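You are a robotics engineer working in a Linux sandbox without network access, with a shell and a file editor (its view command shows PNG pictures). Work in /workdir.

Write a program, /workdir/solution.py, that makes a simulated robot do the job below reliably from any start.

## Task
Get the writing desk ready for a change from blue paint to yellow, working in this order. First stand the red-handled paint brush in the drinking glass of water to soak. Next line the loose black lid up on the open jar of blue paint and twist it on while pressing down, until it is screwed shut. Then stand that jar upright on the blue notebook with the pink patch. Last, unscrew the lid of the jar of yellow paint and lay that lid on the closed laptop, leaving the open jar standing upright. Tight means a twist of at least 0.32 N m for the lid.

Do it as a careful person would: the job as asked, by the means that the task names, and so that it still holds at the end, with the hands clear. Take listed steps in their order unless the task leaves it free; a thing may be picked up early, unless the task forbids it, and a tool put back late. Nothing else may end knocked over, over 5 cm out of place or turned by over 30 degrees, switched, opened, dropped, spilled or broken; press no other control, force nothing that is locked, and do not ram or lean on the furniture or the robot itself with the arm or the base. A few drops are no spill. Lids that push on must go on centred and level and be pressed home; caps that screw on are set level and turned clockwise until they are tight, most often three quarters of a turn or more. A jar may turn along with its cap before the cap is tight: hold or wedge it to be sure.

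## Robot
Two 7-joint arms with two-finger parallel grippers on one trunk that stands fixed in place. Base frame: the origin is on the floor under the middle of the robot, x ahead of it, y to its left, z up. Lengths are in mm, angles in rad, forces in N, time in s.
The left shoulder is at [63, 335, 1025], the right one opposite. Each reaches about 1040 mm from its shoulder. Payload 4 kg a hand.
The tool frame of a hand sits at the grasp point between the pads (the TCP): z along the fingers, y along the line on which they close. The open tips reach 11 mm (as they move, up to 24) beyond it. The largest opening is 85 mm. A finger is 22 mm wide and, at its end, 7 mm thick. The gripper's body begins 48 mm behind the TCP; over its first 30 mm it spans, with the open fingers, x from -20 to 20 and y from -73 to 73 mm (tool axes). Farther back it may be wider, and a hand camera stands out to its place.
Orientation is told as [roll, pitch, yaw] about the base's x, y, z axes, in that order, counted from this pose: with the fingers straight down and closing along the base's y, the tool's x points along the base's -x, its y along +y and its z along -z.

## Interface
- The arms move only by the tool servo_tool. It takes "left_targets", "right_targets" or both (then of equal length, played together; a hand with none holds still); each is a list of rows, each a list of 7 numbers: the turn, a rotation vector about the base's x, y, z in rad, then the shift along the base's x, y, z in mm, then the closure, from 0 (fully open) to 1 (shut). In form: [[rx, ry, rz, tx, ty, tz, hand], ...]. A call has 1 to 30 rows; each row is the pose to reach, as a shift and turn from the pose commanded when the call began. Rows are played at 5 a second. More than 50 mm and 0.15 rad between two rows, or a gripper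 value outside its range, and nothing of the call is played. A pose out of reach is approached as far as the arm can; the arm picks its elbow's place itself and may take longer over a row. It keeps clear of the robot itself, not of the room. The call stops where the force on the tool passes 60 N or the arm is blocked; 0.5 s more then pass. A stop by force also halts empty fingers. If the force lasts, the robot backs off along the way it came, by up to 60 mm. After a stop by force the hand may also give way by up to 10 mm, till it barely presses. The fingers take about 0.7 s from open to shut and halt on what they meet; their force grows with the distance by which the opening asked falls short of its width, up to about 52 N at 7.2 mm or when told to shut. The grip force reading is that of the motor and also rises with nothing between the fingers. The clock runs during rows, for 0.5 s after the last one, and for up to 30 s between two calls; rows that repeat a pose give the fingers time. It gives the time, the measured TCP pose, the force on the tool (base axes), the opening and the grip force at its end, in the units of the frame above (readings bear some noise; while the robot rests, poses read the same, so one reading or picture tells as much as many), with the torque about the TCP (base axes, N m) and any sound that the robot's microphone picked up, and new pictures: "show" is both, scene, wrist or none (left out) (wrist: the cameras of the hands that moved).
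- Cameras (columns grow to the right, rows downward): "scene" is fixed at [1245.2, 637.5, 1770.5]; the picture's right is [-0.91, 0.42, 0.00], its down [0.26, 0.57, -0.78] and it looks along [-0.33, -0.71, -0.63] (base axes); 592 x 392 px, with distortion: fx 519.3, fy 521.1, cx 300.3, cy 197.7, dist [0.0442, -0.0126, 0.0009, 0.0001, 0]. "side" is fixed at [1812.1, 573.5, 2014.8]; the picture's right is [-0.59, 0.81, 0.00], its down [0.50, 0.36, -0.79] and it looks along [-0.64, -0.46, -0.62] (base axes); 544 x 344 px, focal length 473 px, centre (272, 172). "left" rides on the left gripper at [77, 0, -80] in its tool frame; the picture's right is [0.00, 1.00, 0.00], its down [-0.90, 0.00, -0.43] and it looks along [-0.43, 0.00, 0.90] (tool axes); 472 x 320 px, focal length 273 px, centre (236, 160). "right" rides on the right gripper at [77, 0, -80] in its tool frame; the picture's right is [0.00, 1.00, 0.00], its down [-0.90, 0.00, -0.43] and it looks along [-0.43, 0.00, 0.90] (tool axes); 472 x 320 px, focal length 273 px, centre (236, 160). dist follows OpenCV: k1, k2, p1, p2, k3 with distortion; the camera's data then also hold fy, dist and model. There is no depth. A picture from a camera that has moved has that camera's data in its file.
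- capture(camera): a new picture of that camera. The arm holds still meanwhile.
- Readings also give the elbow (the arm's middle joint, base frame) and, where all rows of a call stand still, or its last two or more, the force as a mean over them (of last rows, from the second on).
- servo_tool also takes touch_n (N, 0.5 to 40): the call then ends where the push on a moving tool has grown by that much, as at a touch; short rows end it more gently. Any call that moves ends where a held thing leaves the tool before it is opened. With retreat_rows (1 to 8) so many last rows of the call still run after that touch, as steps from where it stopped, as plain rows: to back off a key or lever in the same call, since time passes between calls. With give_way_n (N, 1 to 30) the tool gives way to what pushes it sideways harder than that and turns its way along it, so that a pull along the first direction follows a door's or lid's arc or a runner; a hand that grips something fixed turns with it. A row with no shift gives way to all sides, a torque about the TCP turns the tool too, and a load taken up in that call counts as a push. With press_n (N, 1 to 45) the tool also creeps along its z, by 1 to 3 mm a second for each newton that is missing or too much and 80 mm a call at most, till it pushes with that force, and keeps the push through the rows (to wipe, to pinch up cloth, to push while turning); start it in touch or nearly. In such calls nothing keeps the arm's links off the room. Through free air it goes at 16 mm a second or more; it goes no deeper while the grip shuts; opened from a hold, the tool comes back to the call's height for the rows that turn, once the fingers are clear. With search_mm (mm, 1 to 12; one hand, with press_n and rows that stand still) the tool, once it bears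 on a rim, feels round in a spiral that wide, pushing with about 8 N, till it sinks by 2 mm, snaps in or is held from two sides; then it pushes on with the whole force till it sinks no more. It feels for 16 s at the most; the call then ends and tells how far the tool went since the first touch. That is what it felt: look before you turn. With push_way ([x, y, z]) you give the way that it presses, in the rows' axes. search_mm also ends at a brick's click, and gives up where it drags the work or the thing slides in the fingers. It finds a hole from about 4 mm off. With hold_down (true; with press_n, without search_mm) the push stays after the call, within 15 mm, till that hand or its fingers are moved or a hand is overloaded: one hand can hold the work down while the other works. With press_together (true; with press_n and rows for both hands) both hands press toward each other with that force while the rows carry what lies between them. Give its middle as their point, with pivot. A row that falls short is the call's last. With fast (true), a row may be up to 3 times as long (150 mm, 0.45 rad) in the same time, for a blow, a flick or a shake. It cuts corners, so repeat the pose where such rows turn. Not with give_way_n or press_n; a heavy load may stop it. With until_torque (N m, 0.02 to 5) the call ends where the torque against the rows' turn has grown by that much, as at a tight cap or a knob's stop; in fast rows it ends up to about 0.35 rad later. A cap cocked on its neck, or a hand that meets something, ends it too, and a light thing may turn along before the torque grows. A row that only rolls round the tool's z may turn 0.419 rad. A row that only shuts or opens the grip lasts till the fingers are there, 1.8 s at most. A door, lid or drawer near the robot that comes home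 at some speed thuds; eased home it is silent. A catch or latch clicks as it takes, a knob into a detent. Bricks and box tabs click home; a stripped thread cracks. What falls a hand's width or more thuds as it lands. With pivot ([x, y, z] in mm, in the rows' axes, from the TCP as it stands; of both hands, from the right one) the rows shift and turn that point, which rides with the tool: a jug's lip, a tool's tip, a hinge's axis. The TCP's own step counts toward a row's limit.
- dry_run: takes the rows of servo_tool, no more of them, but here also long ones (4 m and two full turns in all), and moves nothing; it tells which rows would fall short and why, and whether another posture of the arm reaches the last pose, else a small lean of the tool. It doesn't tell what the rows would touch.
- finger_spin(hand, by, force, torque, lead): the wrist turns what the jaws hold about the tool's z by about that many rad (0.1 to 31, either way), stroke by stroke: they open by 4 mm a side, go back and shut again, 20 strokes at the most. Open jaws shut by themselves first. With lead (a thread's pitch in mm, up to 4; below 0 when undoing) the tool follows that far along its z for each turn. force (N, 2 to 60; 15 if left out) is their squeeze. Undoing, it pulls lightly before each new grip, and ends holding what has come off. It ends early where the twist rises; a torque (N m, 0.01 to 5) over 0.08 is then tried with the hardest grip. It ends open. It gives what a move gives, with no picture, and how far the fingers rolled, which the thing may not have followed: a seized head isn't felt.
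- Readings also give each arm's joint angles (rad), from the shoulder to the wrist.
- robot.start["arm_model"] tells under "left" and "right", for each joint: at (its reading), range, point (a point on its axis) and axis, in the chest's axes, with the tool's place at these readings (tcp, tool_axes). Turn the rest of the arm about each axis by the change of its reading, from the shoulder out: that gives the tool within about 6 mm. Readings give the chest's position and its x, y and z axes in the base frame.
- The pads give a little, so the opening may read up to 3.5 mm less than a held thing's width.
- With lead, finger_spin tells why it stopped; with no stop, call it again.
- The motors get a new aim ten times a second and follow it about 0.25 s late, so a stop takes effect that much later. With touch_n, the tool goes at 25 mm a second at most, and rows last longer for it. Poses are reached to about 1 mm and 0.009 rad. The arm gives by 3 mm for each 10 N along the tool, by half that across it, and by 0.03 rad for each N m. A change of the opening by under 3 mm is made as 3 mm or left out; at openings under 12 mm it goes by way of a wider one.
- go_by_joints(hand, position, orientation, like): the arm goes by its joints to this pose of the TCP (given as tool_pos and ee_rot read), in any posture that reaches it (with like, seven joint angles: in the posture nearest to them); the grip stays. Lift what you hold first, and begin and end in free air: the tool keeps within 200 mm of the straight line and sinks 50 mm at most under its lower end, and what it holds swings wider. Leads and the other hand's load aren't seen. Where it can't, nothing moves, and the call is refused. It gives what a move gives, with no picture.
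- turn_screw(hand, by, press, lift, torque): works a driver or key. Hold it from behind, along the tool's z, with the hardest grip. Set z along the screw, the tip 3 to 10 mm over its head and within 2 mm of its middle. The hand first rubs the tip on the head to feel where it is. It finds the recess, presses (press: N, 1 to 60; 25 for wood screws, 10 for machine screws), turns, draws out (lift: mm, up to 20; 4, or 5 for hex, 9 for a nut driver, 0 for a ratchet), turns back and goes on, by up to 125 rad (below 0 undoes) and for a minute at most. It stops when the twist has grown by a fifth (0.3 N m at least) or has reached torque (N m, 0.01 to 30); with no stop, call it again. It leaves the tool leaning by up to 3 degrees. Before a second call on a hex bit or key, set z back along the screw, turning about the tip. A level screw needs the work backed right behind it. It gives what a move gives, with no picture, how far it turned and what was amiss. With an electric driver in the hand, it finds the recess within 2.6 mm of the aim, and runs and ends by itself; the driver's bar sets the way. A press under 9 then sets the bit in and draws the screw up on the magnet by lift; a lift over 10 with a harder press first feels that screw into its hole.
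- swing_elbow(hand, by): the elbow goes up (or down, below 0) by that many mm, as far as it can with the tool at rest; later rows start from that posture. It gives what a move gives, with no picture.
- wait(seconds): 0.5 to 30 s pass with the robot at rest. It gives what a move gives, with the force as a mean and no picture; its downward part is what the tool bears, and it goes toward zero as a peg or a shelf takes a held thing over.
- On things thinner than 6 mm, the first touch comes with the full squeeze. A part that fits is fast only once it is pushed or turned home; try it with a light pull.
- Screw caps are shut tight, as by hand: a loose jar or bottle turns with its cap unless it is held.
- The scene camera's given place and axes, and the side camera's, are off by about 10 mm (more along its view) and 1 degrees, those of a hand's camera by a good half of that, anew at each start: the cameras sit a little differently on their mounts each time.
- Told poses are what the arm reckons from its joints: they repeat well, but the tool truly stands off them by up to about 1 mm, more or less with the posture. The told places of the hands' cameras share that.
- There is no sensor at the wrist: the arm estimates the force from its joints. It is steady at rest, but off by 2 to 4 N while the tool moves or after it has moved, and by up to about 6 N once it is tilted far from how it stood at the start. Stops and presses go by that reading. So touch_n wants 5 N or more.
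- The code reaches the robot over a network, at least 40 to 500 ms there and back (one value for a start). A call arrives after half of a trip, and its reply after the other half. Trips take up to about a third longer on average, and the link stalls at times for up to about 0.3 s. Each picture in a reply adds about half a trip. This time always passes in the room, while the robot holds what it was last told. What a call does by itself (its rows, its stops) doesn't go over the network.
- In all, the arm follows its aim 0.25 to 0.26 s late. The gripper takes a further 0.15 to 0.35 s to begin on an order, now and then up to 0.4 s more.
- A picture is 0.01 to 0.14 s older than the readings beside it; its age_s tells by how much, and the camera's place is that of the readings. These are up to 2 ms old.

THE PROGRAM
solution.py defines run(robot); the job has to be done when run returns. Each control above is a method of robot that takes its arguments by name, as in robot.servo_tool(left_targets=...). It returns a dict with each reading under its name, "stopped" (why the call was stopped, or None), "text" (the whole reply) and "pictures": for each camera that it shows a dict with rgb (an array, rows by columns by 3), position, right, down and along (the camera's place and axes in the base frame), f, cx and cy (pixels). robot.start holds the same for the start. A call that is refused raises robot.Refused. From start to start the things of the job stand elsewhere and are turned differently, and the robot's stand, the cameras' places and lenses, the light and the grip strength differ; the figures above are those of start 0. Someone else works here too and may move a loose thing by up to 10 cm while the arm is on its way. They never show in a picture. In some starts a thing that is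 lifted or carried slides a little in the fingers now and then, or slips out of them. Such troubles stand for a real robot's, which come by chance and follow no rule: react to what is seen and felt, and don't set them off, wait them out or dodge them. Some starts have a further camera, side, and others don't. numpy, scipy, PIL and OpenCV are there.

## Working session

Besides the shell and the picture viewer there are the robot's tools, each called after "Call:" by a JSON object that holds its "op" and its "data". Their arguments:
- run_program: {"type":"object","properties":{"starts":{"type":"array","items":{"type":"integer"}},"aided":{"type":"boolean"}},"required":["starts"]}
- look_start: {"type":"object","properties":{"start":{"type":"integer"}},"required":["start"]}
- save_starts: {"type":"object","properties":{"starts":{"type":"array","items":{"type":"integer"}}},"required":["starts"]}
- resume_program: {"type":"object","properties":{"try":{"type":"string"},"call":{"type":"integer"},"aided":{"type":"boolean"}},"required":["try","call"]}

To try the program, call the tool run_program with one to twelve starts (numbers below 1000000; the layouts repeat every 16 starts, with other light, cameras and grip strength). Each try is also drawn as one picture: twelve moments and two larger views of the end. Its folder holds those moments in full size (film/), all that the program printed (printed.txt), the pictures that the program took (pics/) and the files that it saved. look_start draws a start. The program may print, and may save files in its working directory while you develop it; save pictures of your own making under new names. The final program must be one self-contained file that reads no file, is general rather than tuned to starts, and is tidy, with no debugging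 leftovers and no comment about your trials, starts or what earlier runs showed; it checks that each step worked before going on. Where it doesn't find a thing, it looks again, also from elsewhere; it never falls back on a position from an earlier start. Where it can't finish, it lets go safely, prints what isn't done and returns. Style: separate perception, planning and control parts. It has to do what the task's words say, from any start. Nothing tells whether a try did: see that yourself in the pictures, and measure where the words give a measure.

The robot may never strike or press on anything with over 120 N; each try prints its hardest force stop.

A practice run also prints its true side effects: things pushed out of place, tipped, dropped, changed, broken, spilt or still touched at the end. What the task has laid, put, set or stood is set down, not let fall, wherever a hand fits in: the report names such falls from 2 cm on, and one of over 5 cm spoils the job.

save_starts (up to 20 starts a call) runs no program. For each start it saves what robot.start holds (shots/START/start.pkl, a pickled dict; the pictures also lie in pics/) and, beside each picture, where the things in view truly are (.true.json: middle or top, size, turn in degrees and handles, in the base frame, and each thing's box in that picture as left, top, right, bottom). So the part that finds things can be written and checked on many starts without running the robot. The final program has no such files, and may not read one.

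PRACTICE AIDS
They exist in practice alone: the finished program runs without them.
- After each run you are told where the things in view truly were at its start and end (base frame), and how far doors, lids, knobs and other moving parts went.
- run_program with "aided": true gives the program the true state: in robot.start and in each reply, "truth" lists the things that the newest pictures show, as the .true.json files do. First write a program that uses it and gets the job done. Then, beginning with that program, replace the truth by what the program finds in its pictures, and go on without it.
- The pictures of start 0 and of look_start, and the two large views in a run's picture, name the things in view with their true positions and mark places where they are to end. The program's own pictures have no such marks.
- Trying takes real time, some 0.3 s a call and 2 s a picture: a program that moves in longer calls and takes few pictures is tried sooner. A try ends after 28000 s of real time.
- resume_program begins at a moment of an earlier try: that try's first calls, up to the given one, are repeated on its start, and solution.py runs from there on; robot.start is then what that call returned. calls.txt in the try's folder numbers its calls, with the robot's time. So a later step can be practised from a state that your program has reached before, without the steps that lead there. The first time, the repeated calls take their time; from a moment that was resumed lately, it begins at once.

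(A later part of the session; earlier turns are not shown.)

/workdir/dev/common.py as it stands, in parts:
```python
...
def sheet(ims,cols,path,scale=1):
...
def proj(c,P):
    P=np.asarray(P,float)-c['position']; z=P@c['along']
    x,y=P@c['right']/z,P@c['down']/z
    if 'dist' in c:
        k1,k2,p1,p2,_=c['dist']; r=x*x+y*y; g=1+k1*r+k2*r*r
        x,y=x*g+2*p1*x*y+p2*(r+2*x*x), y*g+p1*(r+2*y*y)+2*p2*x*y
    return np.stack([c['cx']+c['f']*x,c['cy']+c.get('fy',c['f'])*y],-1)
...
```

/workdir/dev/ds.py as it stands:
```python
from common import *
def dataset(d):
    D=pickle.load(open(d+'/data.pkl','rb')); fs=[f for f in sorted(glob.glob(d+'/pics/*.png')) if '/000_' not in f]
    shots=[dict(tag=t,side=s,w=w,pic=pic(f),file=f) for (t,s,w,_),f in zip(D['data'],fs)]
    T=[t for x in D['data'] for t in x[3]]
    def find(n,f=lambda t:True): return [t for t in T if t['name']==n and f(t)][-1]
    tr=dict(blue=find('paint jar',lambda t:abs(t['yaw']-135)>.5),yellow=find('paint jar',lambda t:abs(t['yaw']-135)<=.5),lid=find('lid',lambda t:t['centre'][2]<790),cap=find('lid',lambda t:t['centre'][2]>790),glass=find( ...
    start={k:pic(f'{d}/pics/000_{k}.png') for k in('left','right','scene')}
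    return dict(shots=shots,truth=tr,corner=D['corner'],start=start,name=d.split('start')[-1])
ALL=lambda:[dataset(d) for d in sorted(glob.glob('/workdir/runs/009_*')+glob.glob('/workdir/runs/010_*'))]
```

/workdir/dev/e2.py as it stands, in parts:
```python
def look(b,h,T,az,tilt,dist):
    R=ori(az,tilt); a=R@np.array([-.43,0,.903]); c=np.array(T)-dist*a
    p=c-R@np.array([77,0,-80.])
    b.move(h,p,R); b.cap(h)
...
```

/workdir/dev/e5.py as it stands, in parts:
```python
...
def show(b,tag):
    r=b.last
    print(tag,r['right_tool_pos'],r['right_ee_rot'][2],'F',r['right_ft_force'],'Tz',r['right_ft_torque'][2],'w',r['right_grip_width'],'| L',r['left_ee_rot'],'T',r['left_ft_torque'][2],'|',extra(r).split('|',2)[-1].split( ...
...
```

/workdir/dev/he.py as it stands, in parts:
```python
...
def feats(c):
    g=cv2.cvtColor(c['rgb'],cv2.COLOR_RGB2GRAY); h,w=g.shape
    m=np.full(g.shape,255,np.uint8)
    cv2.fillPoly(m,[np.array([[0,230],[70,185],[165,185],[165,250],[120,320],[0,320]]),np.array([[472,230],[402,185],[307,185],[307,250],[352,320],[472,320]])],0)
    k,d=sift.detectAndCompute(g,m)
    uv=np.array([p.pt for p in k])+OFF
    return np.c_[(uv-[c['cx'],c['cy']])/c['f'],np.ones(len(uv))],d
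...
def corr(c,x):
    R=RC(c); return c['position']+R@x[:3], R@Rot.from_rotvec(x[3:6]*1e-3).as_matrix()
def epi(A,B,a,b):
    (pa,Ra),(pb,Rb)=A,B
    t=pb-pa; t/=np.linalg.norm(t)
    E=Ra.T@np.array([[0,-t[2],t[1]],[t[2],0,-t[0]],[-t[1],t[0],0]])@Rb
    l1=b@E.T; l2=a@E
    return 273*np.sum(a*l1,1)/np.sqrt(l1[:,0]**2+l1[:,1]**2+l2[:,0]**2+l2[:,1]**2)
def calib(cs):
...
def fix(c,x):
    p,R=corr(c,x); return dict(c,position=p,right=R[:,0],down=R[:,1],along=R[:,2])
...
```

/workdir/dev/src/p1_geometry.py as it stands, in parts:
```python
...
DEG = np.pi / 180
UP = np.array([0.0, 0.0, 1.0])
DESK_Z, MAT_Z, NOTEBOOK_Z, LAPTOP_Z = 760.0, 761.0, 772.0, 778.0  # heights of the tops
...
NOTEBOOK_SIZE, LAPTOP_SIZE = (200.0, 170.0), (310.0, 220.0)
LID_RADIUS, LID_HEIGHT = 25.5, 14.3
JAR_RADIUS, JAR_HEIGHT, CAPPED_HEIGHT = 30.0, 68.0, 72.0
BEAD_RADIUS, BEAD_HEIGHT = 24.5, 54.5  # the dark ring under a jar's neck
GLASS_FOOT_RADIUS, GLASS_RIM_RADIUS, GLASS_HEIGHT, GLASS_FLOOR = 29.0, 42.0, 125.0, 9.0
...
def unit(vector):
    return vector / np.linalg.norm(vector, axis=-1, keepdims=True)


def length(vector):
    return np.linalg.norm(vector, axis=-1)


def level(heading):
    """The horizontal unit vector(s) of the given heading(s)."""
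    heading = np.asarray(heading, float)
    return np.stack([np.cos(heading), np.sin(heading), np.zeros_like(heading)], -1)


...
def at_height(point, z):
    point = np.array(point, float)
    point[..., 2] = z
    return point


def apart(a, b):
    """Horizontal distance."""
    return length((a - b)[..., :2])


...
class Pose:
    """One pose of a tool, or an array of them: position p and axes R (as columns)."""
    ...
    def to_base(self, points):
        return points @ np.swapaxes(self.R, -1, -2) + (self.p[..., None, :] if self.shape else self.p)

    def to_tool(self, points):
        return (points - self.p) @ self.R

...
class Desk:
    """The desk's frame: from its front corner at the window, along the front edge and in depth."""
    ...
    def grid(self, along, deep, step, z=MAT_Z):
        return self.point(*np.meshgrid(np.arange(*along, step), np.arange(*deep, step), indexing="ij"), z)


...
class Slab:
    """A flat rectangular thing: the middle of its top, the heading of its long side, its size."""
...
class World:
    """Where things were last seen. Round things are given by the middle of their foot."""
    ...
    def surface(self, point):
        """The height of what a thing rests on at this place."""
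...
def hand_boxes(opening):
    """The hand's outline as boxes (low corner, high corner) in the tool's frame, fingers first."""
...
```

View /workdir/view/a.png

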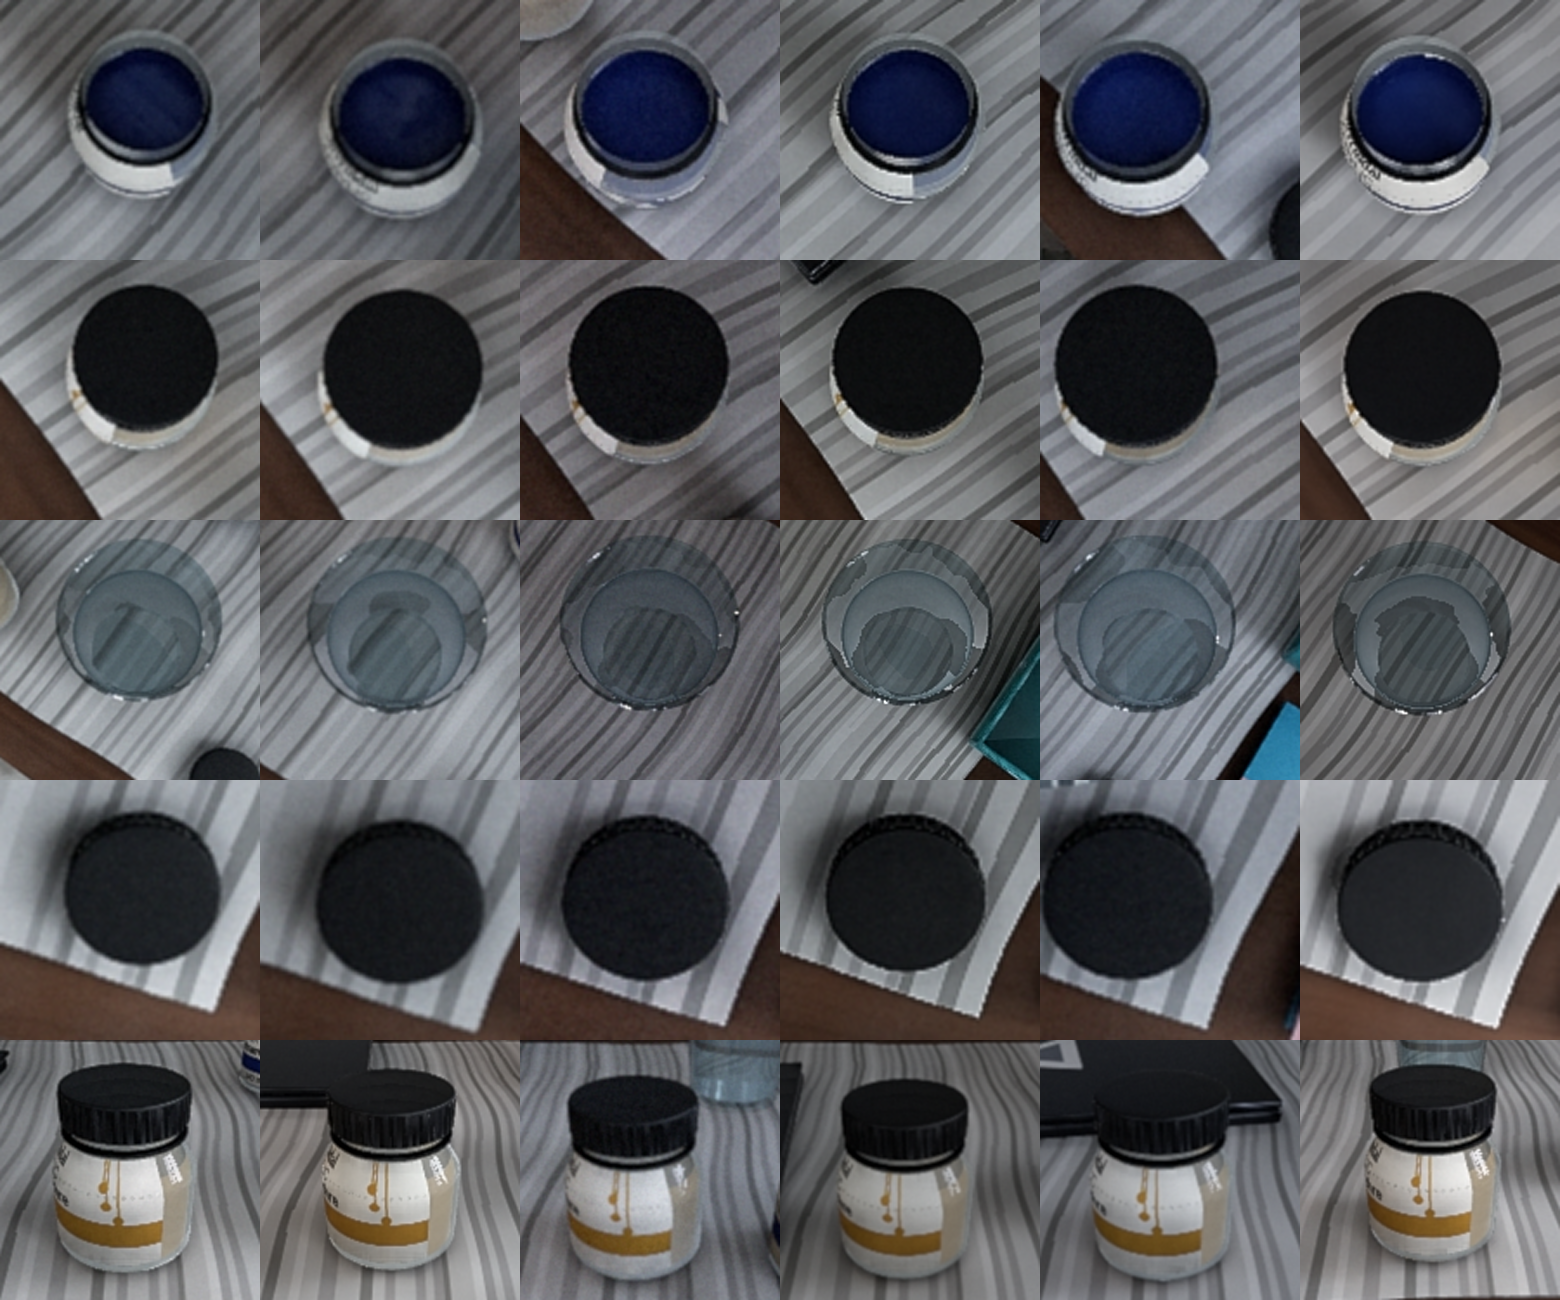

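```bash
cd /workdir/dev; cat > t1.py <<'E'
from ds import *
import he
np.set_printoptions(precision=2,suppress=True,linewidth=170)
A=ALL(); X={}
for D in A:
    cs=[s['pic'] for s in D['shots'] if s['side']=='right']
    x,n,m=he.calib([D['start']['right']]+cs[:6]); x2,n2,m2=he.calib([D['start']['right']]+cs)
    xl,nl,ml=he.calib([s['pic'] for s in D['shots'] if s['side']=='left'])
    print(D['name'],x,n,round(m,2),'|',x2,n2,'| L',xl,nl)
    X[D['name']]=x2
pickle.dump(X,open('X.pkl','wb'))
def bal(rgb):
    c=cv2.GaussianBlur(rgb.astype(np.float32),(0,0),0.7)+4; L=np.log(c); m=L.mean(-1); ch=L-m[...,None]; cast=np.zeros(3)
    for tol in(.15,.08,.05):
        ok=(abs(ch-cast).max(-1)<tol)&(m>np.log(60)); cast=np.median(ch[ok],0)
    return c/np.exp(cast+np.percentile(m[ok],60)),cast,np.exp(np.percentile(m[ok],60))
al=np.array([.7071,.7071,0]);inw=np.array([.7071,-.7071,0])
S={}
for D in A:
    T=D['truth']; P=lambda a,b,z:D['corner']+a*al+b*inw+[0,0,z]; C=lambda k,z:np.array(T[k]['centre'][:2]+[z])
    pts=dict(mat=P(600,60,761),wood=P(300,18,760),woodL=P(12,120,760),woodback=P(500,425,760),cyan=P(120,215,772),pink=P(160,90,772),brush=P(75,100,778),lid=C('lid',775),cap=C('cap',833),paint=C('blue',815),glass=C('glass',830),laptop=C('laptop',778)+[70,0,0],tray=P(200,300,765),floor=P(150,-40,760),floorL=P(-40,100,760))
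    for s in D['shots'][:11]:
        c=he.fix(s['pic'],X[D['name']]); im,cast,w=bal(c['rgb']); S.setdefault('white',[]).append([w,cast[0]-cast[2],cast[2]-cast[1]])
        for k,p in pts.items():
            u,v=proj(c,p).astype(int)
            if 5<u<467 and 5<v<315 and (v<175 or 170<u<300) and (p-c['position'])@c['along']>0:
                r,g,b=im[v,u]; S.setdefault(k,[]).append([(r+g+b)/3,np.log(g/r),np.log(b/g)])
for k,v in S.items(): print(k.ljust(9),len(v),*np.percentile(v,[3,15,50,85,97],axis=0).T)
E
time python3 t1.py
```

```text
9 [-3.22  5.64 -8.91 -2.74 -2.4   5.08] 827 0.31 | [-3.37  5.69 -9.1  -2.65 -2.32  5.18] 1836 | L [21.74 -0.24 -0.6  13.59  2.79 10.17] 148
112 [-2.51 -0.1   8.3   0.37 -1.68 -1.68] 793 0.39 | [-2.42 -0.82  7.91 -1.18 -1.89 -1.6 ] 1763 | L [ 0.41  2.73 -3.97 -0.89  1.37  1.59] 147
131 [2.19 5.13 6.45 8.9  2.05 5.29] 667 0.73 | [0.8  3.11 6.83 4.41 4.84 5.56] 1637 | L [ 3.97 -2.37 -2.58 -3.58 -3.62  2.53] 136
150 [ 1.94  3.11 -4.7  -5.81  2.05 -3.55] 595 0.47 | [ 1.76  2.89 -4.88 -6.33  2.28 -3.23] 1348 | L [-4.38  3.28  1.59 -3.22 -3.02  0.21] 99
167 [  7.65   2.79   9.02   4.74  18.75 -10.41] 547 0.48 | [  7.29   2.18   9.23   3.15  19.7  -10.45] 1357 | L [-0.07  0.94  3.13 -3.73  2.79  4.86] 100
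186 [4.07 3.63 3.88 6.15 2.61 3.23] 428 0.24 | [3.66 3.45 3.71 5.8  3.35 2.79] 957 | L [ -2.89   2.58 -11.39   0.26   5.75   0.86] 108
204 [ 6.42  3.54 13.07 11.42  6.32  1.92] 651 0.62 | [ 6.29  2.98 12.73 10.36  6.44  0.88] 1431 | L [-9.51  0.85  3.78  7.71 -5.62  6.69] 137
221 [ 6.2  -3.47 -6.97  0.87 -2.28  4.73] 705 0.47 | [ 5.91 -4.15 -7.44 -0.24 -2.01  4.1 ] 1531 | L [  1.05   8.18   3.84  -1.26 -10.88 -19.56] 108
239 [-3.43  1.08 -0.1   1.21 -1.02 -9.94] 721 0.21 | [-3.37  0.91  0.79  0.84 -1.12 -9.12] 1420 | L [ -2.38 -11.04   7.63  -7.14 -11.7   -0.6 ] 125
white     99 [ 79.39 110.96 125.09 143.09 167.01] [-0.1  -0.07 -0.04 -0.01  0.04] [-0.02 -0.    0.02  0.05  0.06]
wood      41 [0.33 0.35 0.4  0.43 0.48] [-0.43 -0.41 -0.39 -0.35 -0.34] [-0.31 -0.29 -0.25 -0.23 -0.22]
woodL     19 [0.44 0.52 0.68 0.83 0.91] [-0.26 -0.25 -0.24 -0.2  -0.18] [-0.15 -0.13 -0.1  -0.08 -0.05]
pink      22 [1.2  1.26 1.35 1.47 1.78] [-0.25 -0.24 -0.21 -0.19 -0.15] [0.02 0.02 0.03 0.04 0.05]
brush     27 [0.39 0.48 0.85 1.09 1.35] [-1.21 -1.06 -0.85 -0.26 -0.17] [-0.08 -0.04  0.02  0.05  0.06]
lid       42 [0.13 0.15 0.21 0.29 0.3 ] [-0.    0.01  0.05  0.08  0.14] [0.03 0.04 0.08 0.1  0.19]
glass     42 [0.41 0.51 0.65 0.82 0.87] [0.09 0.11 0.14 0.23 0.25] [0.02 0.03 0.04 0.05 0.08]
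floor     13 [0.19 0.33 0.37 0.86 0.89] [-0.12 -0.11 -0.09  0.01  0.04] [-0.11 -0.1  -0.08 -0.03  0.09]
floorL    18 [0.06 0.07 0.23 0.47 0.49] [-0.28 -0.17 -0.02  0.01  0.04] [-0.38 -0.15 -0.03 -0.01  0.  ]
cyan      27 [0.77 0.79 0.85 1.11 1.3 ] [0.98 1.   1.04 1.08 1.11] [0.19 0.2  0.22 0.24 0.26]
tray      21 [0.39 0.39 0.43 0.46 0.53] [1.12 1.15 1.22 1.27 1.35] [0.08 0.08 0.09 0.11 0.13]
woodback  35 [0.16 0.17 0.2  0.25 0.28] [-0.57 -0.55 -0.47  0.02  0.08] [-0.45 -0.37 -0.32  0.05  0.15]
paint     55 [0.18 0.21 0.27 0.32 0.37] [0.19 0.32 0.43 0.51 0.54] [0.63 0.74 0.9  1.14 1.27]
mat       41 [0.38 0.88 0.98 1.07 1.13] [-0.02 -0.01 -0.    0.01  0.04] [-0.01 -0.    0.01  0.02  0.08]
cap       35 [0.11 0.14 0.16 0.18 0.2 ] [-0.05 -0.    0.04  0.07  0.09] [0.   0.02 0.07 0.14 0.15]
laptop    15 [0.14 0.15 0.17 0.19 0.21] [-0.11 -0.03  0.02  0.06  0.07] [-0.05 -0.03  0.05  0.13  0.14]
real	0m30.774s
user	0m31.197s
sys	0m2.518s
```

```bash
cd /workdir/dev; cat > t2.py <<'E'
from ds import *
import he
from he import *
np.set_printoptions(precision=2,suppress=True,linewidth=170)
A=ALL()
print({k:v for k,v in A[2]['shots'][3]['pic'].items() if k!='rgb'})
for D in A:
    cs=[D['start']['right']]+[s['pic'] for s in D['shots'] if s['side']=='right']
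    F=[feats(c) for c in cs]; M=[]; bf=cv2.BFMatcher()
    for i in range(len(cs)):
        for j in range(i):
            m=[p for p,q in bf.knnMatch(F[i][1],F[j][1],k=2) if p.distance<0.75*q.distance]
            if not m: continue
            a=F[i][0][[p.queryIdx for p in m]]; b=F[j][0][[p.trainIdx for p in m]]
            ok=abs(epi(corr(cs[i],np.zeros(6)),corr(cs[j],np.zeros(6)),a,b))<8
            if ok.sum()>=8: M.append((i,j,a[ok],b[ok]))
    for extra in(0,1,2,4):
        def res(x):
            P=[corr(c,x) for c in cs]; e=np.r_[x[6:],np.zeros(4)]*1e-2
            def und(a):
                p=a[:,:2]+e[2:4]; r=(p**2).sum(1)[:,None]; return np.c_[p*(1+e[0]+e[1]*r),a[:,2]]
            return np.concatenate([epi(P[i],P[j],und(a),und(b)) for i,j,a,b in M]+[x[:3]/20,x[3:6]/30,x[6:]/10])
        x=np.zeros(6+extra)
        for fs in(2,0.5): x=least_squares(res,x,loss='cauchy',f_scale=fs).x
        print(D['name'],cs[0]['f'],x,round(np.median(abs(res(x))),3))
E
time python3 t2.py
```

```text
{'position': array([ 733.3, -375. , 1160. ]), 'right': array([ 0.65, -0.76, -0.01]), 'down': array([-0.76, -0.65,  0.01]), 'along': array([-0.01, -0.  , -1.  ]), 'f': 273.0, 'cx': 236.0, 'cy': 160.0, 'age_s': 0.043}
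9 273.0 [-3.37  5.69 -9.1  -2.65 -2.32  5.18] 0.39
9 273.0 [ -3.35   5.82 -10.69  -2.4   -2.37   5.31  -0.43] 0.388
9 273.0 [ -3.38   5.8  -10.72  -2.48  -2.29   5.23  -0.37  -0.24] 0.391
9 273.0 [ -3.59   6.02 -10.9   -4.    -3.04   5.15  -0.42  -0.16   0.13  -0.2 ] 0.385
112 273.0 [-2.42 -0.82  7.91 -1.18 -1.89 -1.6 ] 0.47
112 273.0 [-2.41 -0.82  7.67 -1.17 -1.91 -1.61 -0.06] 0.472
112 273.0 [-2.41 -0.83  7.35 -1.2  -1.95 -1.87 -0.02 -0.47] 0.469
112 273.0 [-2.51 -0.83  7.35 -1.3  -3.05 -1.83 -0.03 -0.45  0.14 -0.  ] 0.467
131 273.0 [0.8  3.11 6.83 4.41 4.84 5.56] 0.835
131 273.0 [ 1.18  3.27  3.16  4.72  4.1   5.45 -0.99] 0.824
131 273.0 [ 1.18  3.35  2.98  4.94  4.1   5.42 -0.92 -0.35] 0.823
131 273.0 [ 1.    3.81  2.41  3.3   3.34  5.23 -1.04 -0.35  0.13 -0.28] 0.82
150 273.0 [ 1.76  2.89 -4.88 -6.33  2.28 -3.23] 0.634
150 273.0 [ 1.78  2.84 -6.13 -6.32  2.29 -3.17 -0.37] 0.623
150 273.0 [ 1.78  2.87 -6.17 -6.26  2.29 -3.21 -0.35 -0.09] 0.624
150 273.0 [ 1.78  2.8  -6.18 -6.02  2.19 -3.19 -0.35 -0.1   0.01  0.04] 0.625
167 273.0 [  7.29   2.18   9.23   3.15  19.7  -10.45] 0.566
167 273.0 [  7.43   2.13   8.51   3.02  19.35 -10.44  -0.2 ] 0.558
167 273.0 [  7.4    2.12   8.58   2.98  19.43 -10.33  -0.24   0.15] 0.552
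167 273.0 [  7.44   2.28   8.24   1.77  18.66 -10.51  -0.31   0.13   0.07  -0.18] 0.551
186 273.0 [3.66 3.45 3.71 5.8  3.35 2.79] 0.354
186 273.0 [ 3.76  3.5   2.14  5.93  3.12  2.94 -0.5 ] 0.363
186 273.0 [ 3.76  3.52  2.13  5.96  3.11  2.91 -0.49 -0.04] 0.361
186 273.0 [ 3.59  3.71  2.21  4.31  2.13  2.8  -0.5   0.04  0.15 -0.22] 0.371
204 273.0 [ 6.29  2.98 12.73 10.36  6.44  0.88] 0.834
204 273.0 [ 6.15  2.94 11.4  10.2   6.63  0.92 -0.36] 0.816
204 273.0 [ 6.14  2.94 11.39 10.2   6.63  0.92 -0.34 -0.07] 0.812
204 273.0 [ 6.18  2.95 11.46 10.2   7.06  0.93 -0.33 -0.08 -0.05 -0.01] 0.815
221 273.0 [ 5.91 -4.15 -7.44 -0.24 -2.01  4.1 ] 0.575
221 273.0 [ 5.89 -4.17 -7.11 -0.28 -1.98  4.1   0.09] 0.574
221 273.0 [ 5.82 -4.05 -7.38  0.05 -1.89  3.45  0.35 -1.  ] 0.553
221 273.0 [ 5.83 -4.25 -7.41  1.18 -2.61  3.4   0.35 -1.01  0.08  0.17] 0.564
239 273.0 [-3.37  0.91  0.79  0.84 -1.12 -9.12] 0.284
239 273.0 [-3.26  0.81 -0.51  0.67 -1.27 -9.08 -0.37] 0.28
239 273.0 [-3.3   0.79 -0.33  0.66 -1.21 -8.96 -0.42  0.38] 0.277
239 273.0 [-3.31  0.63 -0.45  1.13 -1.72 -8.93 -0.43  0.33  0.06  0.09] 0.275
real	0m28.125s
user	0m40.232s
sys	0m1.096s
```

```bash
cd /workdir/dev; cat > src/p2_perception.py <<'E'


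# ======================================================================================
# Perception: pictures, the hand cameras' true mounts, and finding things
# ======================================================================================

def ramp(value, start, end):
    """Rises from 0 at start to 1 at end."""
    return np.clip((value - start) / (end - start), 0, 1)


def corners_of(boxes):
    picks = np.array(list(itertools.product((0, 1), repeat=3)))
    return boxes[:, picks, np.arange(3)]


class View:
    """A hand camera's picture. Blockers are sets of points whose outlines hide the room."""

    def __init__(self, picture, blockers=(), mount=np.zeros(6)):
        self.picture, self.blockers = picture, blockers
        self.told = Pose(picture["position"], np.stack([picture[key] for key in ("right", "down", "along")], -1))
        self.camera = self.mounted(mount)
        self.focal, self.middle = picture["f"], np.array([picture["cx"], picture["cy"]]) - 0.5

    def mounted(self, mount):
        """The camera's pose, given how it sits off its told one (mm and mrad in its own axes)."""
        return Pose(self.told.to_base(mount[:3]), self.told.R @ Rotation.from_rotvec(mount[3:] / 1000).as_matrix())

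    def project(self, points):
        seen = self.camera.to_tool(points)
        return self.middle + self.focal * seen[..., :2] / np.maximum(seen[..., 2:], 1.0)

    @cached_property
    def hidden(self):
        mask = np.zeros(self.picture["rgb"].shape[:2], np.uint8)
        for points in self.blockers:
            if self.camera.to_tool(points)[:, 2].min() > 0:
                cv2.fillConvexPoly(mask, cv2.convexHull(np.int32(self.project(points).clip(-9999, 9999))), 1)
        return cv2.dilate(mask, np.ones((11, 11))) > 0

    @cached_property
    def layers(self):
        """Maps of how much each pixel looks like each material, free of the camera's colour cast."""
        log = np.log(cv2.GaussianBlur(np.float32(self.picture["rgb"]), (0, 0), 0.7) + 4)
        grey = log.mean(-1)
        hue, cast = log - grey[..., None], np.zeros(3)
        for tolerance in (0.15, 0.08, 0.05):
            off = abs(hue - cast).max(-1) + (grey < np.percentile(grey, 50))
            neutral = off <= max(tolerance, np.percentile(off, 1))
            cast = np.median(hue[neutral], 0)
        light = np.exp(log - cast - np.percentile(grey[neutral], 60)).mean(-1)
        green, blue = np.moveaxis(np.diff(log - cast), -1, 0)  # against red, against green
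        warm = -(green + blue)
        layers = {
            "shade": -light,
            "black": ramp(light, 0.5, 0.35) * ramp(np.hypot(green, blue), 0.45, 0.3),
            "wood": ramp(warm, 0.18, 0.35) * ramp(blue, -0.02, -0.08),
            "navy": ramp(blue, 0.3, 0.7),
            "yellow": ramp(blue, -0.35, -0.7) * ramp(green, -0.5, -0.35),
            "red": ramp(green, -0.35, -0.7) * ramp(blue, -0.22, -0.12),
            "tint": ramp(green, 0.02, 0.11) * ramp(green, 0.5, 0.35) * ramp(light, 0.25, 0.4),
            "cover": np.maximum(ramp(green, 0.15, 0.4) * ramp(blue, 0.1, 0.17) * ramp(light, 0.5, 0.7),
                                ramp(green, -0.05, -0.12) * ramp(blue, -0.06, -0.02) * ramp(light, 0.8, 1.0)),
        }
        return {name: np.where(self.hidden, np.nan, layer) for name, layer in layers.items()}

    def read(self, layer, pixels):
        """A layer's values at these pixels; NaN where the camera did not see."""
        return ndimage.map_coordinates(self.layers[layer], np.moveaxis(pixels, -1, 0)[::-1], order=1, cval=np.nan)


def mean_seen(values, axis=0):
    """The mean of the values that are not NaN; NaN where there is none."""
    count = np.isfinite(values).sum(axis)
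    return np.where(count > 0, np.nansum(values, axis) / np.maximum(count, 1), np.nan)


def camera_mount(views):
    """How a camera sits on its hand: the mount for which the rays to matched features meet."""
    sift, matcher, features, pairs = cv2.SIFT_create(contrastThreshold=0.02), cv2.BFMatcher(), [], []
    for view in views:
        free = np.uint8(~ndimage.binary_dilation(view.hidden, iterations=12))
        keys, descriptors = sift.detectAndCompute(cv2.cvtColor(view.picture["rgb"], cv2.COLOR_RGB2GRAY), free)
        if len(keys) > 8:
            spots = (cv2.KeyPoint_convert(keys) - 0.25 - view.middle) / view.focal
            features.append((view, np.c_[spots, np.ones(len(keys))], descriptors))

    def misses(mount, first, second, rays_a, rays_b):
        a, b = first.mounted(mount), second.mounted(mount)
        base, rays_a, rays_b = unit(b.p - a.p), rays_a @ a.R.T, rays_b @ b.R.T
        across_a, across_b = np.cross(base, rays_a), np.cross(base, rays_b)
        spread = np.hypot(length((across_a @ b.R)[:, :2]), length((across_b @ a.R)[:, :2]))
        return first.focal * np.sum(rays_a * across_b, 1) / spread

    for (first, rays_a, codes_a), (second, rays_b, codes_b) in itertools.combinations(features, 2):
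        matches = [(best.queryIdx, best.trainIdx) for best, runner_up in matcher.knnMatch(codes_a, codes_b, k=2)
                   if best.distance < 0.75 * runner_up.distance]
        if len(matches) >= 8 and length(first.told.p - second.told.p) > 20:
            a, b = np.transpose(matches)
            likely = abs(misses(np.zeros(6), first, second, rays_a[a], rays_b[b])) < 10
            if likely.sum() >= 8:
                pairs.append((first, second, rays_a[a][likely], rays_b[b][likely]))

    def residuals(mount):
        return np.concatenate([misses(mount, *pair) for pair in pairs] + [mount / [12, 12, 12, 20, 20, 20]])

    mount = np.zeros(6)
    for scale in (2.0, 0.6):
        mount = optimize.least_squares(residuals, mount, loss="cauchy", f_scale=scale).x
    return mount


def plan_of(views, layer, points):
    """A layer as the views together show it at these points of the room."""
    return mean_seen(np.array([view.read(layer, view.project(points)) for view in views]))


def match(plan, grid, pattern, reach, headings=(0.0,)):
    """For each cell of a plan, the best score of a pattern round it and the heading that gives it.

    pattern(x, y) tells which offsets from a thing's middle lie on it and which beside it.
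    """
    step_i, step_j = (grid[1, 0] - grid[0, 0]) * [1, 1, 0], (grid[0, 1] - grid[0, 0]) * [1, 1, 0]
    cells = np.arange(-int(reach / length(step_i)), int(reach / length(step_i)) + 1)
    offsets = cells[:, None, None] * step_i + cells[None, :, None] * step_j
    values, seen = np.float32(np.nan_to_num(plan)), np.float32(np.isfinite(plan))

    def mean_over(region):
        kernel = np.float32(region / region.sum())
        total, share = (cv2.filter2D(image, -1, kernel, borderType=cv2.BORDER_CONSTANT) for image in (values, seen))
        return total / np.maximum(share, 0.7)

    scores = []
    for heading in headings:
        on, beside = pattern(offsets @ level(heading), offsets @ level(heading + np.pi / 2))
        scores.append(mean_over(on) - mean_over(beside))
    return np.max(scores, 0), np.asarray(headings)[np.argmax(scores, 0)]


def peak(score):
    return np.unravel_index(np.argmax(score), score.shape)


def edge_contrast(view, layer, points, outward):
    """How much more of a layer there is just inside an outline's points than just outside."""
    pixels = view.project(points)
    along = unit(view.project(points + np.cross(UP, outward)) - pixels)
    across = view.project(points + outward) - pixels
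    across = unit(across - np.sum(across * along, -1, keepdims=True) * along + 1e-9)
    return view.read(layer, pixels - across) - view.read(layer, pixels + across)


def square_grid(reach, step):
    """Horizontal offsets round zero."""
    steps = np.arange(-reach, reach + step / 2, step)
    return np.stack(np.meshgrid(steps, steps, [0.0], indexing="ij"), -1)[:, :, 0]


@dataclass(frozen=True)
class Round:
    """How a round thing looks: a patch of some material, and circles along which it has edges."""
    layer: str
    heights: tuple  # of the patch, above the thing's foot
    radius: float
    edges: tuple  # (layer, radius, height, side); side 1 is away from the camera, -1 toward it
    least: float  # the score from which it counts as seen


LID = Round("black", (LID_HEIGHT,), LID_RADIUS,
            (("shade", LID_RADIUS, LID_HEIGHT - 0.5, 1), ("shade", LID_RADIUS, 0.0, -1)), 0.6)
CAPPED_JAR = Round("black", (CAPPED_HEIGHT,), LID_RADIUS,
                   (("shade", LID_RADIUS, CAPPED_HEIGHT - 0.5, 1),
                    ("shade", LID_RADIUS, CAPPED_HEIGHT - LID_HEIGHT, -1)), 0.6)
BLUE_JAR = Round("navy", (60.0,), 19.0,
                 (("navy", 20.0, 55.0, 1), ("navy", 20.0, JAR_HEIGHT, -1), ("shade", BEAD_RADIUS, BEAD_HEIGHT, -1)), 0.4)
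YELLOW_JAR = Round("yellow", (60.0,), 19.0, (("shade", BEAD_RADIUS, BEAD_HEIGHT, -1),), 0.3)
GLASS = Round("tint", (40.0, 80.0, 120.0), 38.0,
              (("tint", GLASS_RIM_RADIUS, GLASS_HEIGHT, 1), ("tint", GLASS_FOOT_RADIUS, 0.0, -1)), 0.35)


def round_scores(views, look, feet):
    """How well a round thing that stood at each cell of a grid would explain the views."""
    plan = mean_seen(np.array([plan_of(views, look.layer, feet + height * UP) for height in look.heights]))

    def disc(x, y):
        return np.hypot(x, y) < look.radius - 4, abs(np.hypot(x, y) - look.radius - 13) < 5
    return match(plan, feet, disc, look.radius + 20)[0]


def fit_round(views, look, foot, reach=8.0):
    """Move a round thing's outline onto the edges that the views show."""
    outward = level(np.arange(0, 360, 8) * DEG)
    for step in (1.0, 0.25):
        feet = foot + square_grid(reach, step)
        contrast = np.zeros(feet.shape[:2])
        for view, (layer, radius, height, side) in itertools.product(views, look.edges):
            normals = outward[side * (outward @ (foot - view.camera.p) + radius) > 0]
            points = feet[:, :, None] + radius * normals + height * UP
            contrast += np.nansum(edge_contrast(view, layer, points, normals), -1)
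        foot, reach = feet[peak(contrast)], 1.0
    return foot


def find_round(views, look, feet, count=1):
    """The best places for round things of one look, fewer than asked where fewer are seen."""
    score, found = round_scores(views, look, feet), []
    while len(found) < count and score.max() > look.least:
        found.append(fit_round(views, look, feet[peak(score)]))
        score = np.where(apart(feet, found[-1]) < 45, 0, score)
    return found


def find_slab(views, layer, size, tops):
    """A rectangle of one material among a grid of places for the middle of its top."""
    def rectangle(x, y):
        inset = np.minimum(size[0] / 2 - abs(x), size[1] / 2 - abs(y))
        return inset > 3, abs(inset + 14) < 9

    score, headings = match(plan_of(views, layer, tops), tops, rectangle, np.hypot(*size) / 2 + 30,
                            np.arange(0, 180, 3) * DEG)
    if score.max() < 0.5:
        return None
    share = np.linspace(-0.9, 0.9, 16)[:, None]
    sides = np.repeat(level(np.arange(4) * np.pi / 2), len(share), 0)
    outline = (sides + np.tile(share, (4, 1)) * np.cross(UP, sides)) * [size[0] / 2, size[1] / 2, 0]
    tops, best = tops[peak(score)] + square_grid(6, 1.5), []
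    for heading in headings[peak(score)] + np.arange(-3, 3.5) * 0.7 * DEG:
        turn = Rotation.from_rotvec(heading * UP)
        points = tops[:, :, None] + turn.apply(outline)
        contrast = sum(np.nansum(edge_contrast(view, layer, points, turn.apply(sides)), -1) for view in views)
        best.append((contrast.max(), Slab(tops[peak(contrast)], heading, size)))
    return max(best, key=lambda entry: entry[0])[1]


def find_desk(views):
    """The desk's frame from the bare wood along its front edge and its end; None if not seen."""
    def corner(x, y):  # x in depth, y along the front edge
        front, end = (y > 0) & (y < 600), (x > 0) & (x < 220)
        return (front & (abs(x - 16) < 14) | end & (abs(y - 14) < 12),
                front & (abs(x + 20) < 18) | end & (abs(y + 20) < 18))

    tops = [550.0, -300.0, DESK_Z] + square_grid(600, 6)
    score, headings = match(plan_of(views, "wood", tops), tops, corner, 610, np.arange(-90, 1, 3) * DEG)
    if score.max() < 0.4:
        return None
    steps, best = np.arange(20.0, 700.0, 10.0), []
    corners = tops[peak(score)] + square_grid(16, 2)
    for inward in headings[peak(score)] + np.arange(-10, 10.5) * 0.3 * DEG:
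        along, deep = level(inward + np.pi / 2), level(inward)
        outline = np.r_[steps[:, None] * along, steps[:20, None] * deep]
        outward = np.r_[np.tile(-deep, (len(steps), 1)), np.tile(-along, (20, 1))]
        contrast = sum(np.nansum(edge_contrast(view, "wood", corners[:, :, None] + outline, outward), -1)
                       for view in views)
        best.append((contrast.max(), Desk(corners[peak(contrast)], inward)))
    return max(best, key=lambda entry: entry[0])[1]
E
cat > lib.py <<'E'
import glob,sys,types
src=''.join(open(f).read() for f in sorted(glob.glob('/workdir/dev/src/p*.py')))
open('/workdir/dev/_sol.py','w').write(src)
from _sol import *
from ds import *
np.set_printoptions(precision=1,suppress=True,linewidth=170)
CAM=Pose([77.,0,-80],np.array([[0,1,0],[-0.9026,0,-0.4305],[-0.4305,0,0.9026]]).T)
def hand_of(c):
    R=np.stack([c['right'],c['down'],c['along']],-1)@CAM.R.T; return Pose(c['position']-R@CAM.p,R)
def view(c,w=85,mount=np.zeros(6)):
    return View(c,list(hand_of(c).to_base(corners_of(hand_boxes(w)[:7]))),mount)
E
cat > t3.py <<'E'
from lib import *
import time
A=ALL(); X={}
for D in A:
    t=time.time(); T=D['truth']; C=lambda k:np.array(T[k]['centre'])
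    R=[s for s in D['shots'] if s['side']=='right']
    raw=[view(D['start']['right'])]+[view(s['pic'],s['w']) for s in R[:6]]
    d0=find_desk([view(D['start']['left'])]+raw[:2]); t1=time.time()
    m=camera_mount(raw); X[D['name']]=m; V=[view(s['pic'],s['w'],m) for s in R]; S=V[1:6]; t2=time.time()
    desk=find_desk(V[:6]); W=World(desk); t3=time.time()
    W.notebook=find_slab(S,'cover',NOTEBOOK_SIZE,desk.grid((-60,1000),(-90,440),4,NOTEBOOK_Z)); W.laptop=find_slab(S,'black',LAPTOP_SIZE,desk.grid((-60,1000),(-90,440),4,LAPTOP_Z)); t4=time.time()
    f=lambda d:f'{(d.corner-D["corner"])[:2]} {d.inward/DEG:.1f}'
    g=lambda s,k:f'{(s.top-C(k))[:2]} {(s.heading/DEG-T[k]["yaw"]+45)%90-45:.1f}'
    print(D['name'],m,'desk',f(d0),f(desk),'nb',g(W.notebook,'notebook'),'lap',g(W.laptop,'laptop'))
    feet=desk.grid((-20,1000),(-20,460),3); feet[...,2]=W.surface(feet); out=''
    for k,look,i in(('lid',LID,9),('yellow',CAPPED_JAR,6),('blue',BLUE_JAR,7),('glass',GLASS,8)):
        sc=round_scores(S,look,feet); p=find_round(S,look,feet)[0]; q=fit_round([V[i]],look,p)
        out+=f' {k} {sc.max():.2f}/{sc[apart(feet,p)>45].max():.2f} {(p-C(k))[:2]}{(q-C(k))[:2]}'
    print('   ',out,np.diff([t,t1,t2,t3,t4,time.time()]))
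pickle.dump(X,open('X.pkl','wb'))
E
python3 t3.py
```

```text
Traceback (most recent call last):
  File "/workdir/dev/t3.py", line 14, in <module>
    print(D['name'],m,'desk',f(d0),f(desk),'nb',g(W.notebook,'notebook'),'lap',g(W.laptop,'laptop'))
                                                ~^^^^^^^^^^^^^^^^^^^^^^^
  File "/workdir/dev/t3.py", line 13, in <lambda>
    g=lambda s,k:f'{(s.top-C(k))[:2]} {(s.heading/DEG-T[k]["yaw"]+45)%90-45:.1f}'
                     ^^^^^
AttributeError: 'NoneType' object has no attribute 'top'
```

```bash
cd /workdir/dev; cat > t4.py <<'E'
from lib import *
A=ALL(); D=A[0]; R=[s for s in D['shots'] if s['side']=='right']
V=[view(s['pic'],s['w']) for s in R]; desk=Desk(D['corner'],-45*DEG)
ims=[]
for L,z in(('cover',772),('black',778),('wood',760),('tint',840),('navy',820),('red',776)):
    p=plan_of(V[1:6],L,desk.grid((-60,1000),(-90,440),2,z)).T[::-1]
    ims.append(np.where(np.isnan(p)[...,None],[60,0,0],np.nan_to_num(p)[...,None]*255).astype(np.uint8))
sheet(ims,2,'../view/a.png',1.3)
print(find_desk(V[:6]))
E
python3 t4.py
```

```text
Desk(corner=array([ 860., -608.,  760.]), inward=np.float64(-0.8011061266653973))
```

View /workdir/view/a.png

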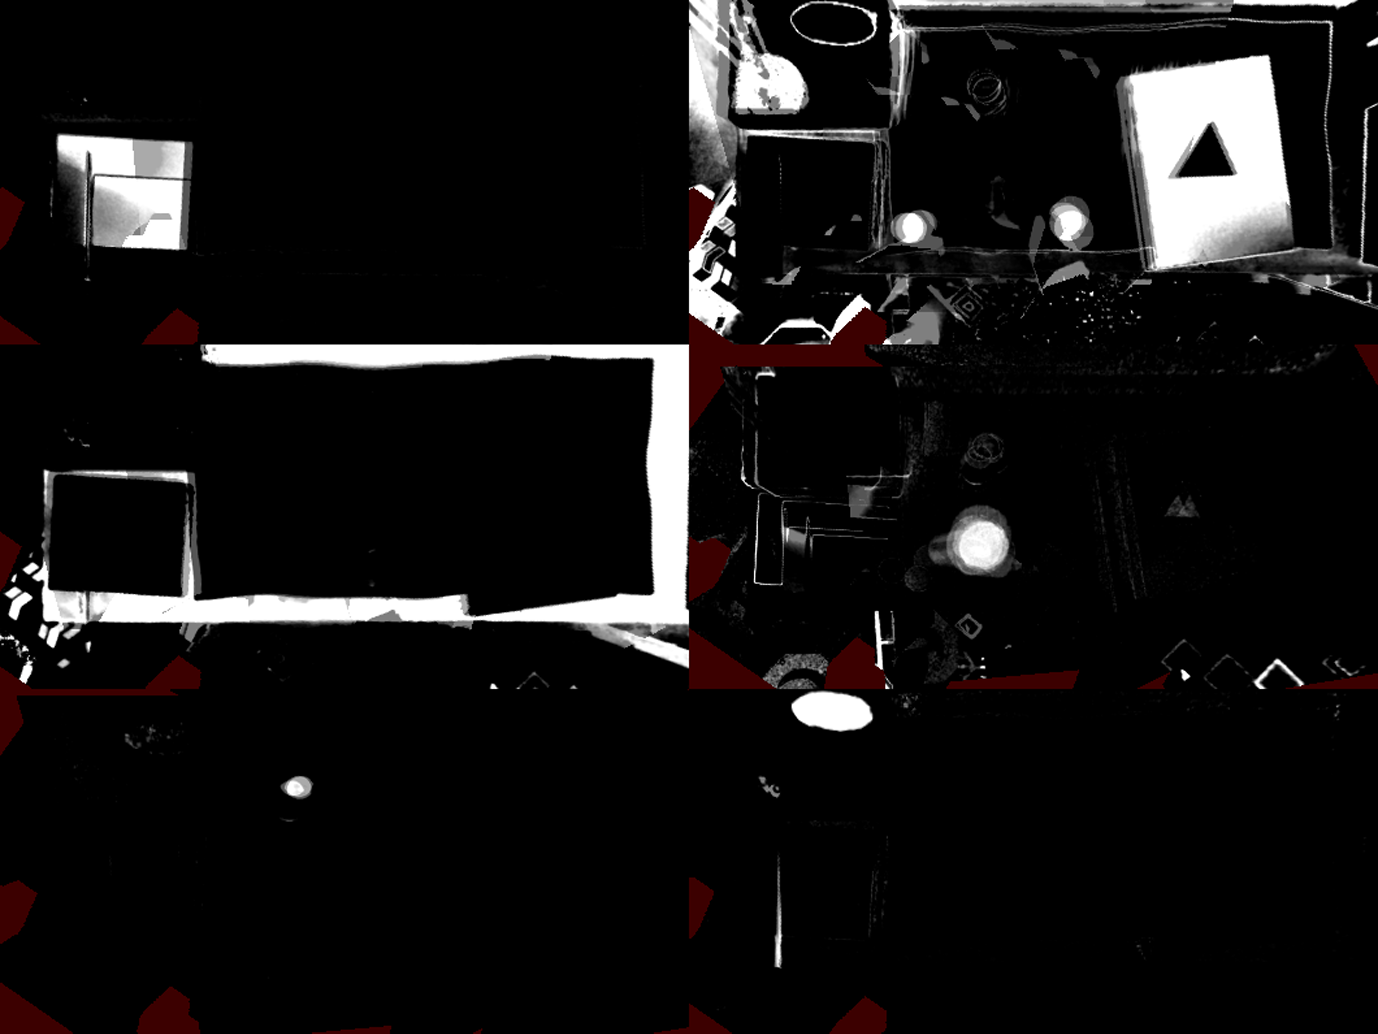

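```bash
cd /workdir/dev; cat > t5.py <<'E'
from lib import *
A=ALL(); ims=[]; X={}
for D in A:
    R=[s for s in D['shots'] if s['side']=='right']
    X[D['name']]=camera_mount([view(D['start']['right'])]+[view(s['pic'],s['w']) for s in R])
pickle.dump(X,open('X.pkl','wb'))
for D in A[:5]:
    R=[s for s in D['shots'] if s['side']=='right']; c=np.array(D['truth']['brush']['centre'])
    for i in(1,10):
        v=view(R[i]['pic'],R[i]['w'],X[D['name']])
        P=c+np.arange(-140,140,.2)[None,:,None]*level(-45*DEG)+np.arange(-10,10,.2)[:,None,None]*level(45*DEG)
        uv=v.project(P).astype(np.float32); im=cv2.remap(v.picture['rgb'],uv[...,0],uv[...,1],cv2.INTER_CUBIC)
        im[-8:,::50]=[0,255,0]; im[-20:,::500]=[0,255,0]; ims.append(im)
sheet(ims,1,'../view/a.png')
out=level(np.arange(0,360,8)*DEG)
for name,layer,side,key,rs,zs in(('paint far','navy',1,'blue',np.arange(16,26,.5),np.arange(40,72,1.)),('paint near','navy',-1,'blue',np.arange(16,26,.5),np.arange(40,74,1.)),('bead near','shade',-1,'blue',np.arange(21,30,.5),np.arange(44,64,1.)),('cap far','shade',1,'cap',np.arange(22,29,.25),np.arange(64,78,.5)),('cap near','shade',-1,'cap',np.arange(22,29,.25),np.arange(50,66,.5)),('lid far','shade',1,'lid',np.arange(22,29,.25),np.arange(8,20,.5)),('lid near','shade',-1,'lid',np.arange(22,29,.25),np.arange(-5,8,.5)),('glass far','tint',1,'glass',np.arange(36,46,.5),np.arange(115,135,1.)),('glass near','tint',-1,'glass',np.arange(22,38,.5),np.arange(-5,25,1.))):
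    S=np.zeros((len(rs),len(zs)));n=0
    for D in A:
        foot=at_height(D['truth'][key]['centre'],761)
        for s in D['shots'][1:10]:
            v=view(s['pic'],s['w'],X[D['name']]); N=out[side*(out@(foot-v.camera.p)+22)>0]
            e=edge_contrast(v,layer,foot+rs[:,None,None,None]*N+zs[None,:,None,None]*UP,N); S+=np.nansum(e,-1); n+=np.isfinite(e[0,0]).sum()
    i,j=peak(S); print(name,rs[i],zs[j],round(S.max()/n,3))
E
python3 t5.py
```

```text
paint far 22.5 44.0 0.528
paint near 21.0 66.0 0.436
bead near 25.0 52.0 0.417
cap far 25.0 70.0 0.429
cap near 25.0 51.5 0.455
lid far 25.25 11.5 0.39
lid near 25.25 0.0 0.351
glass far 41.5 124.0 0.221
glass near 32.0 1.0 0.175
```

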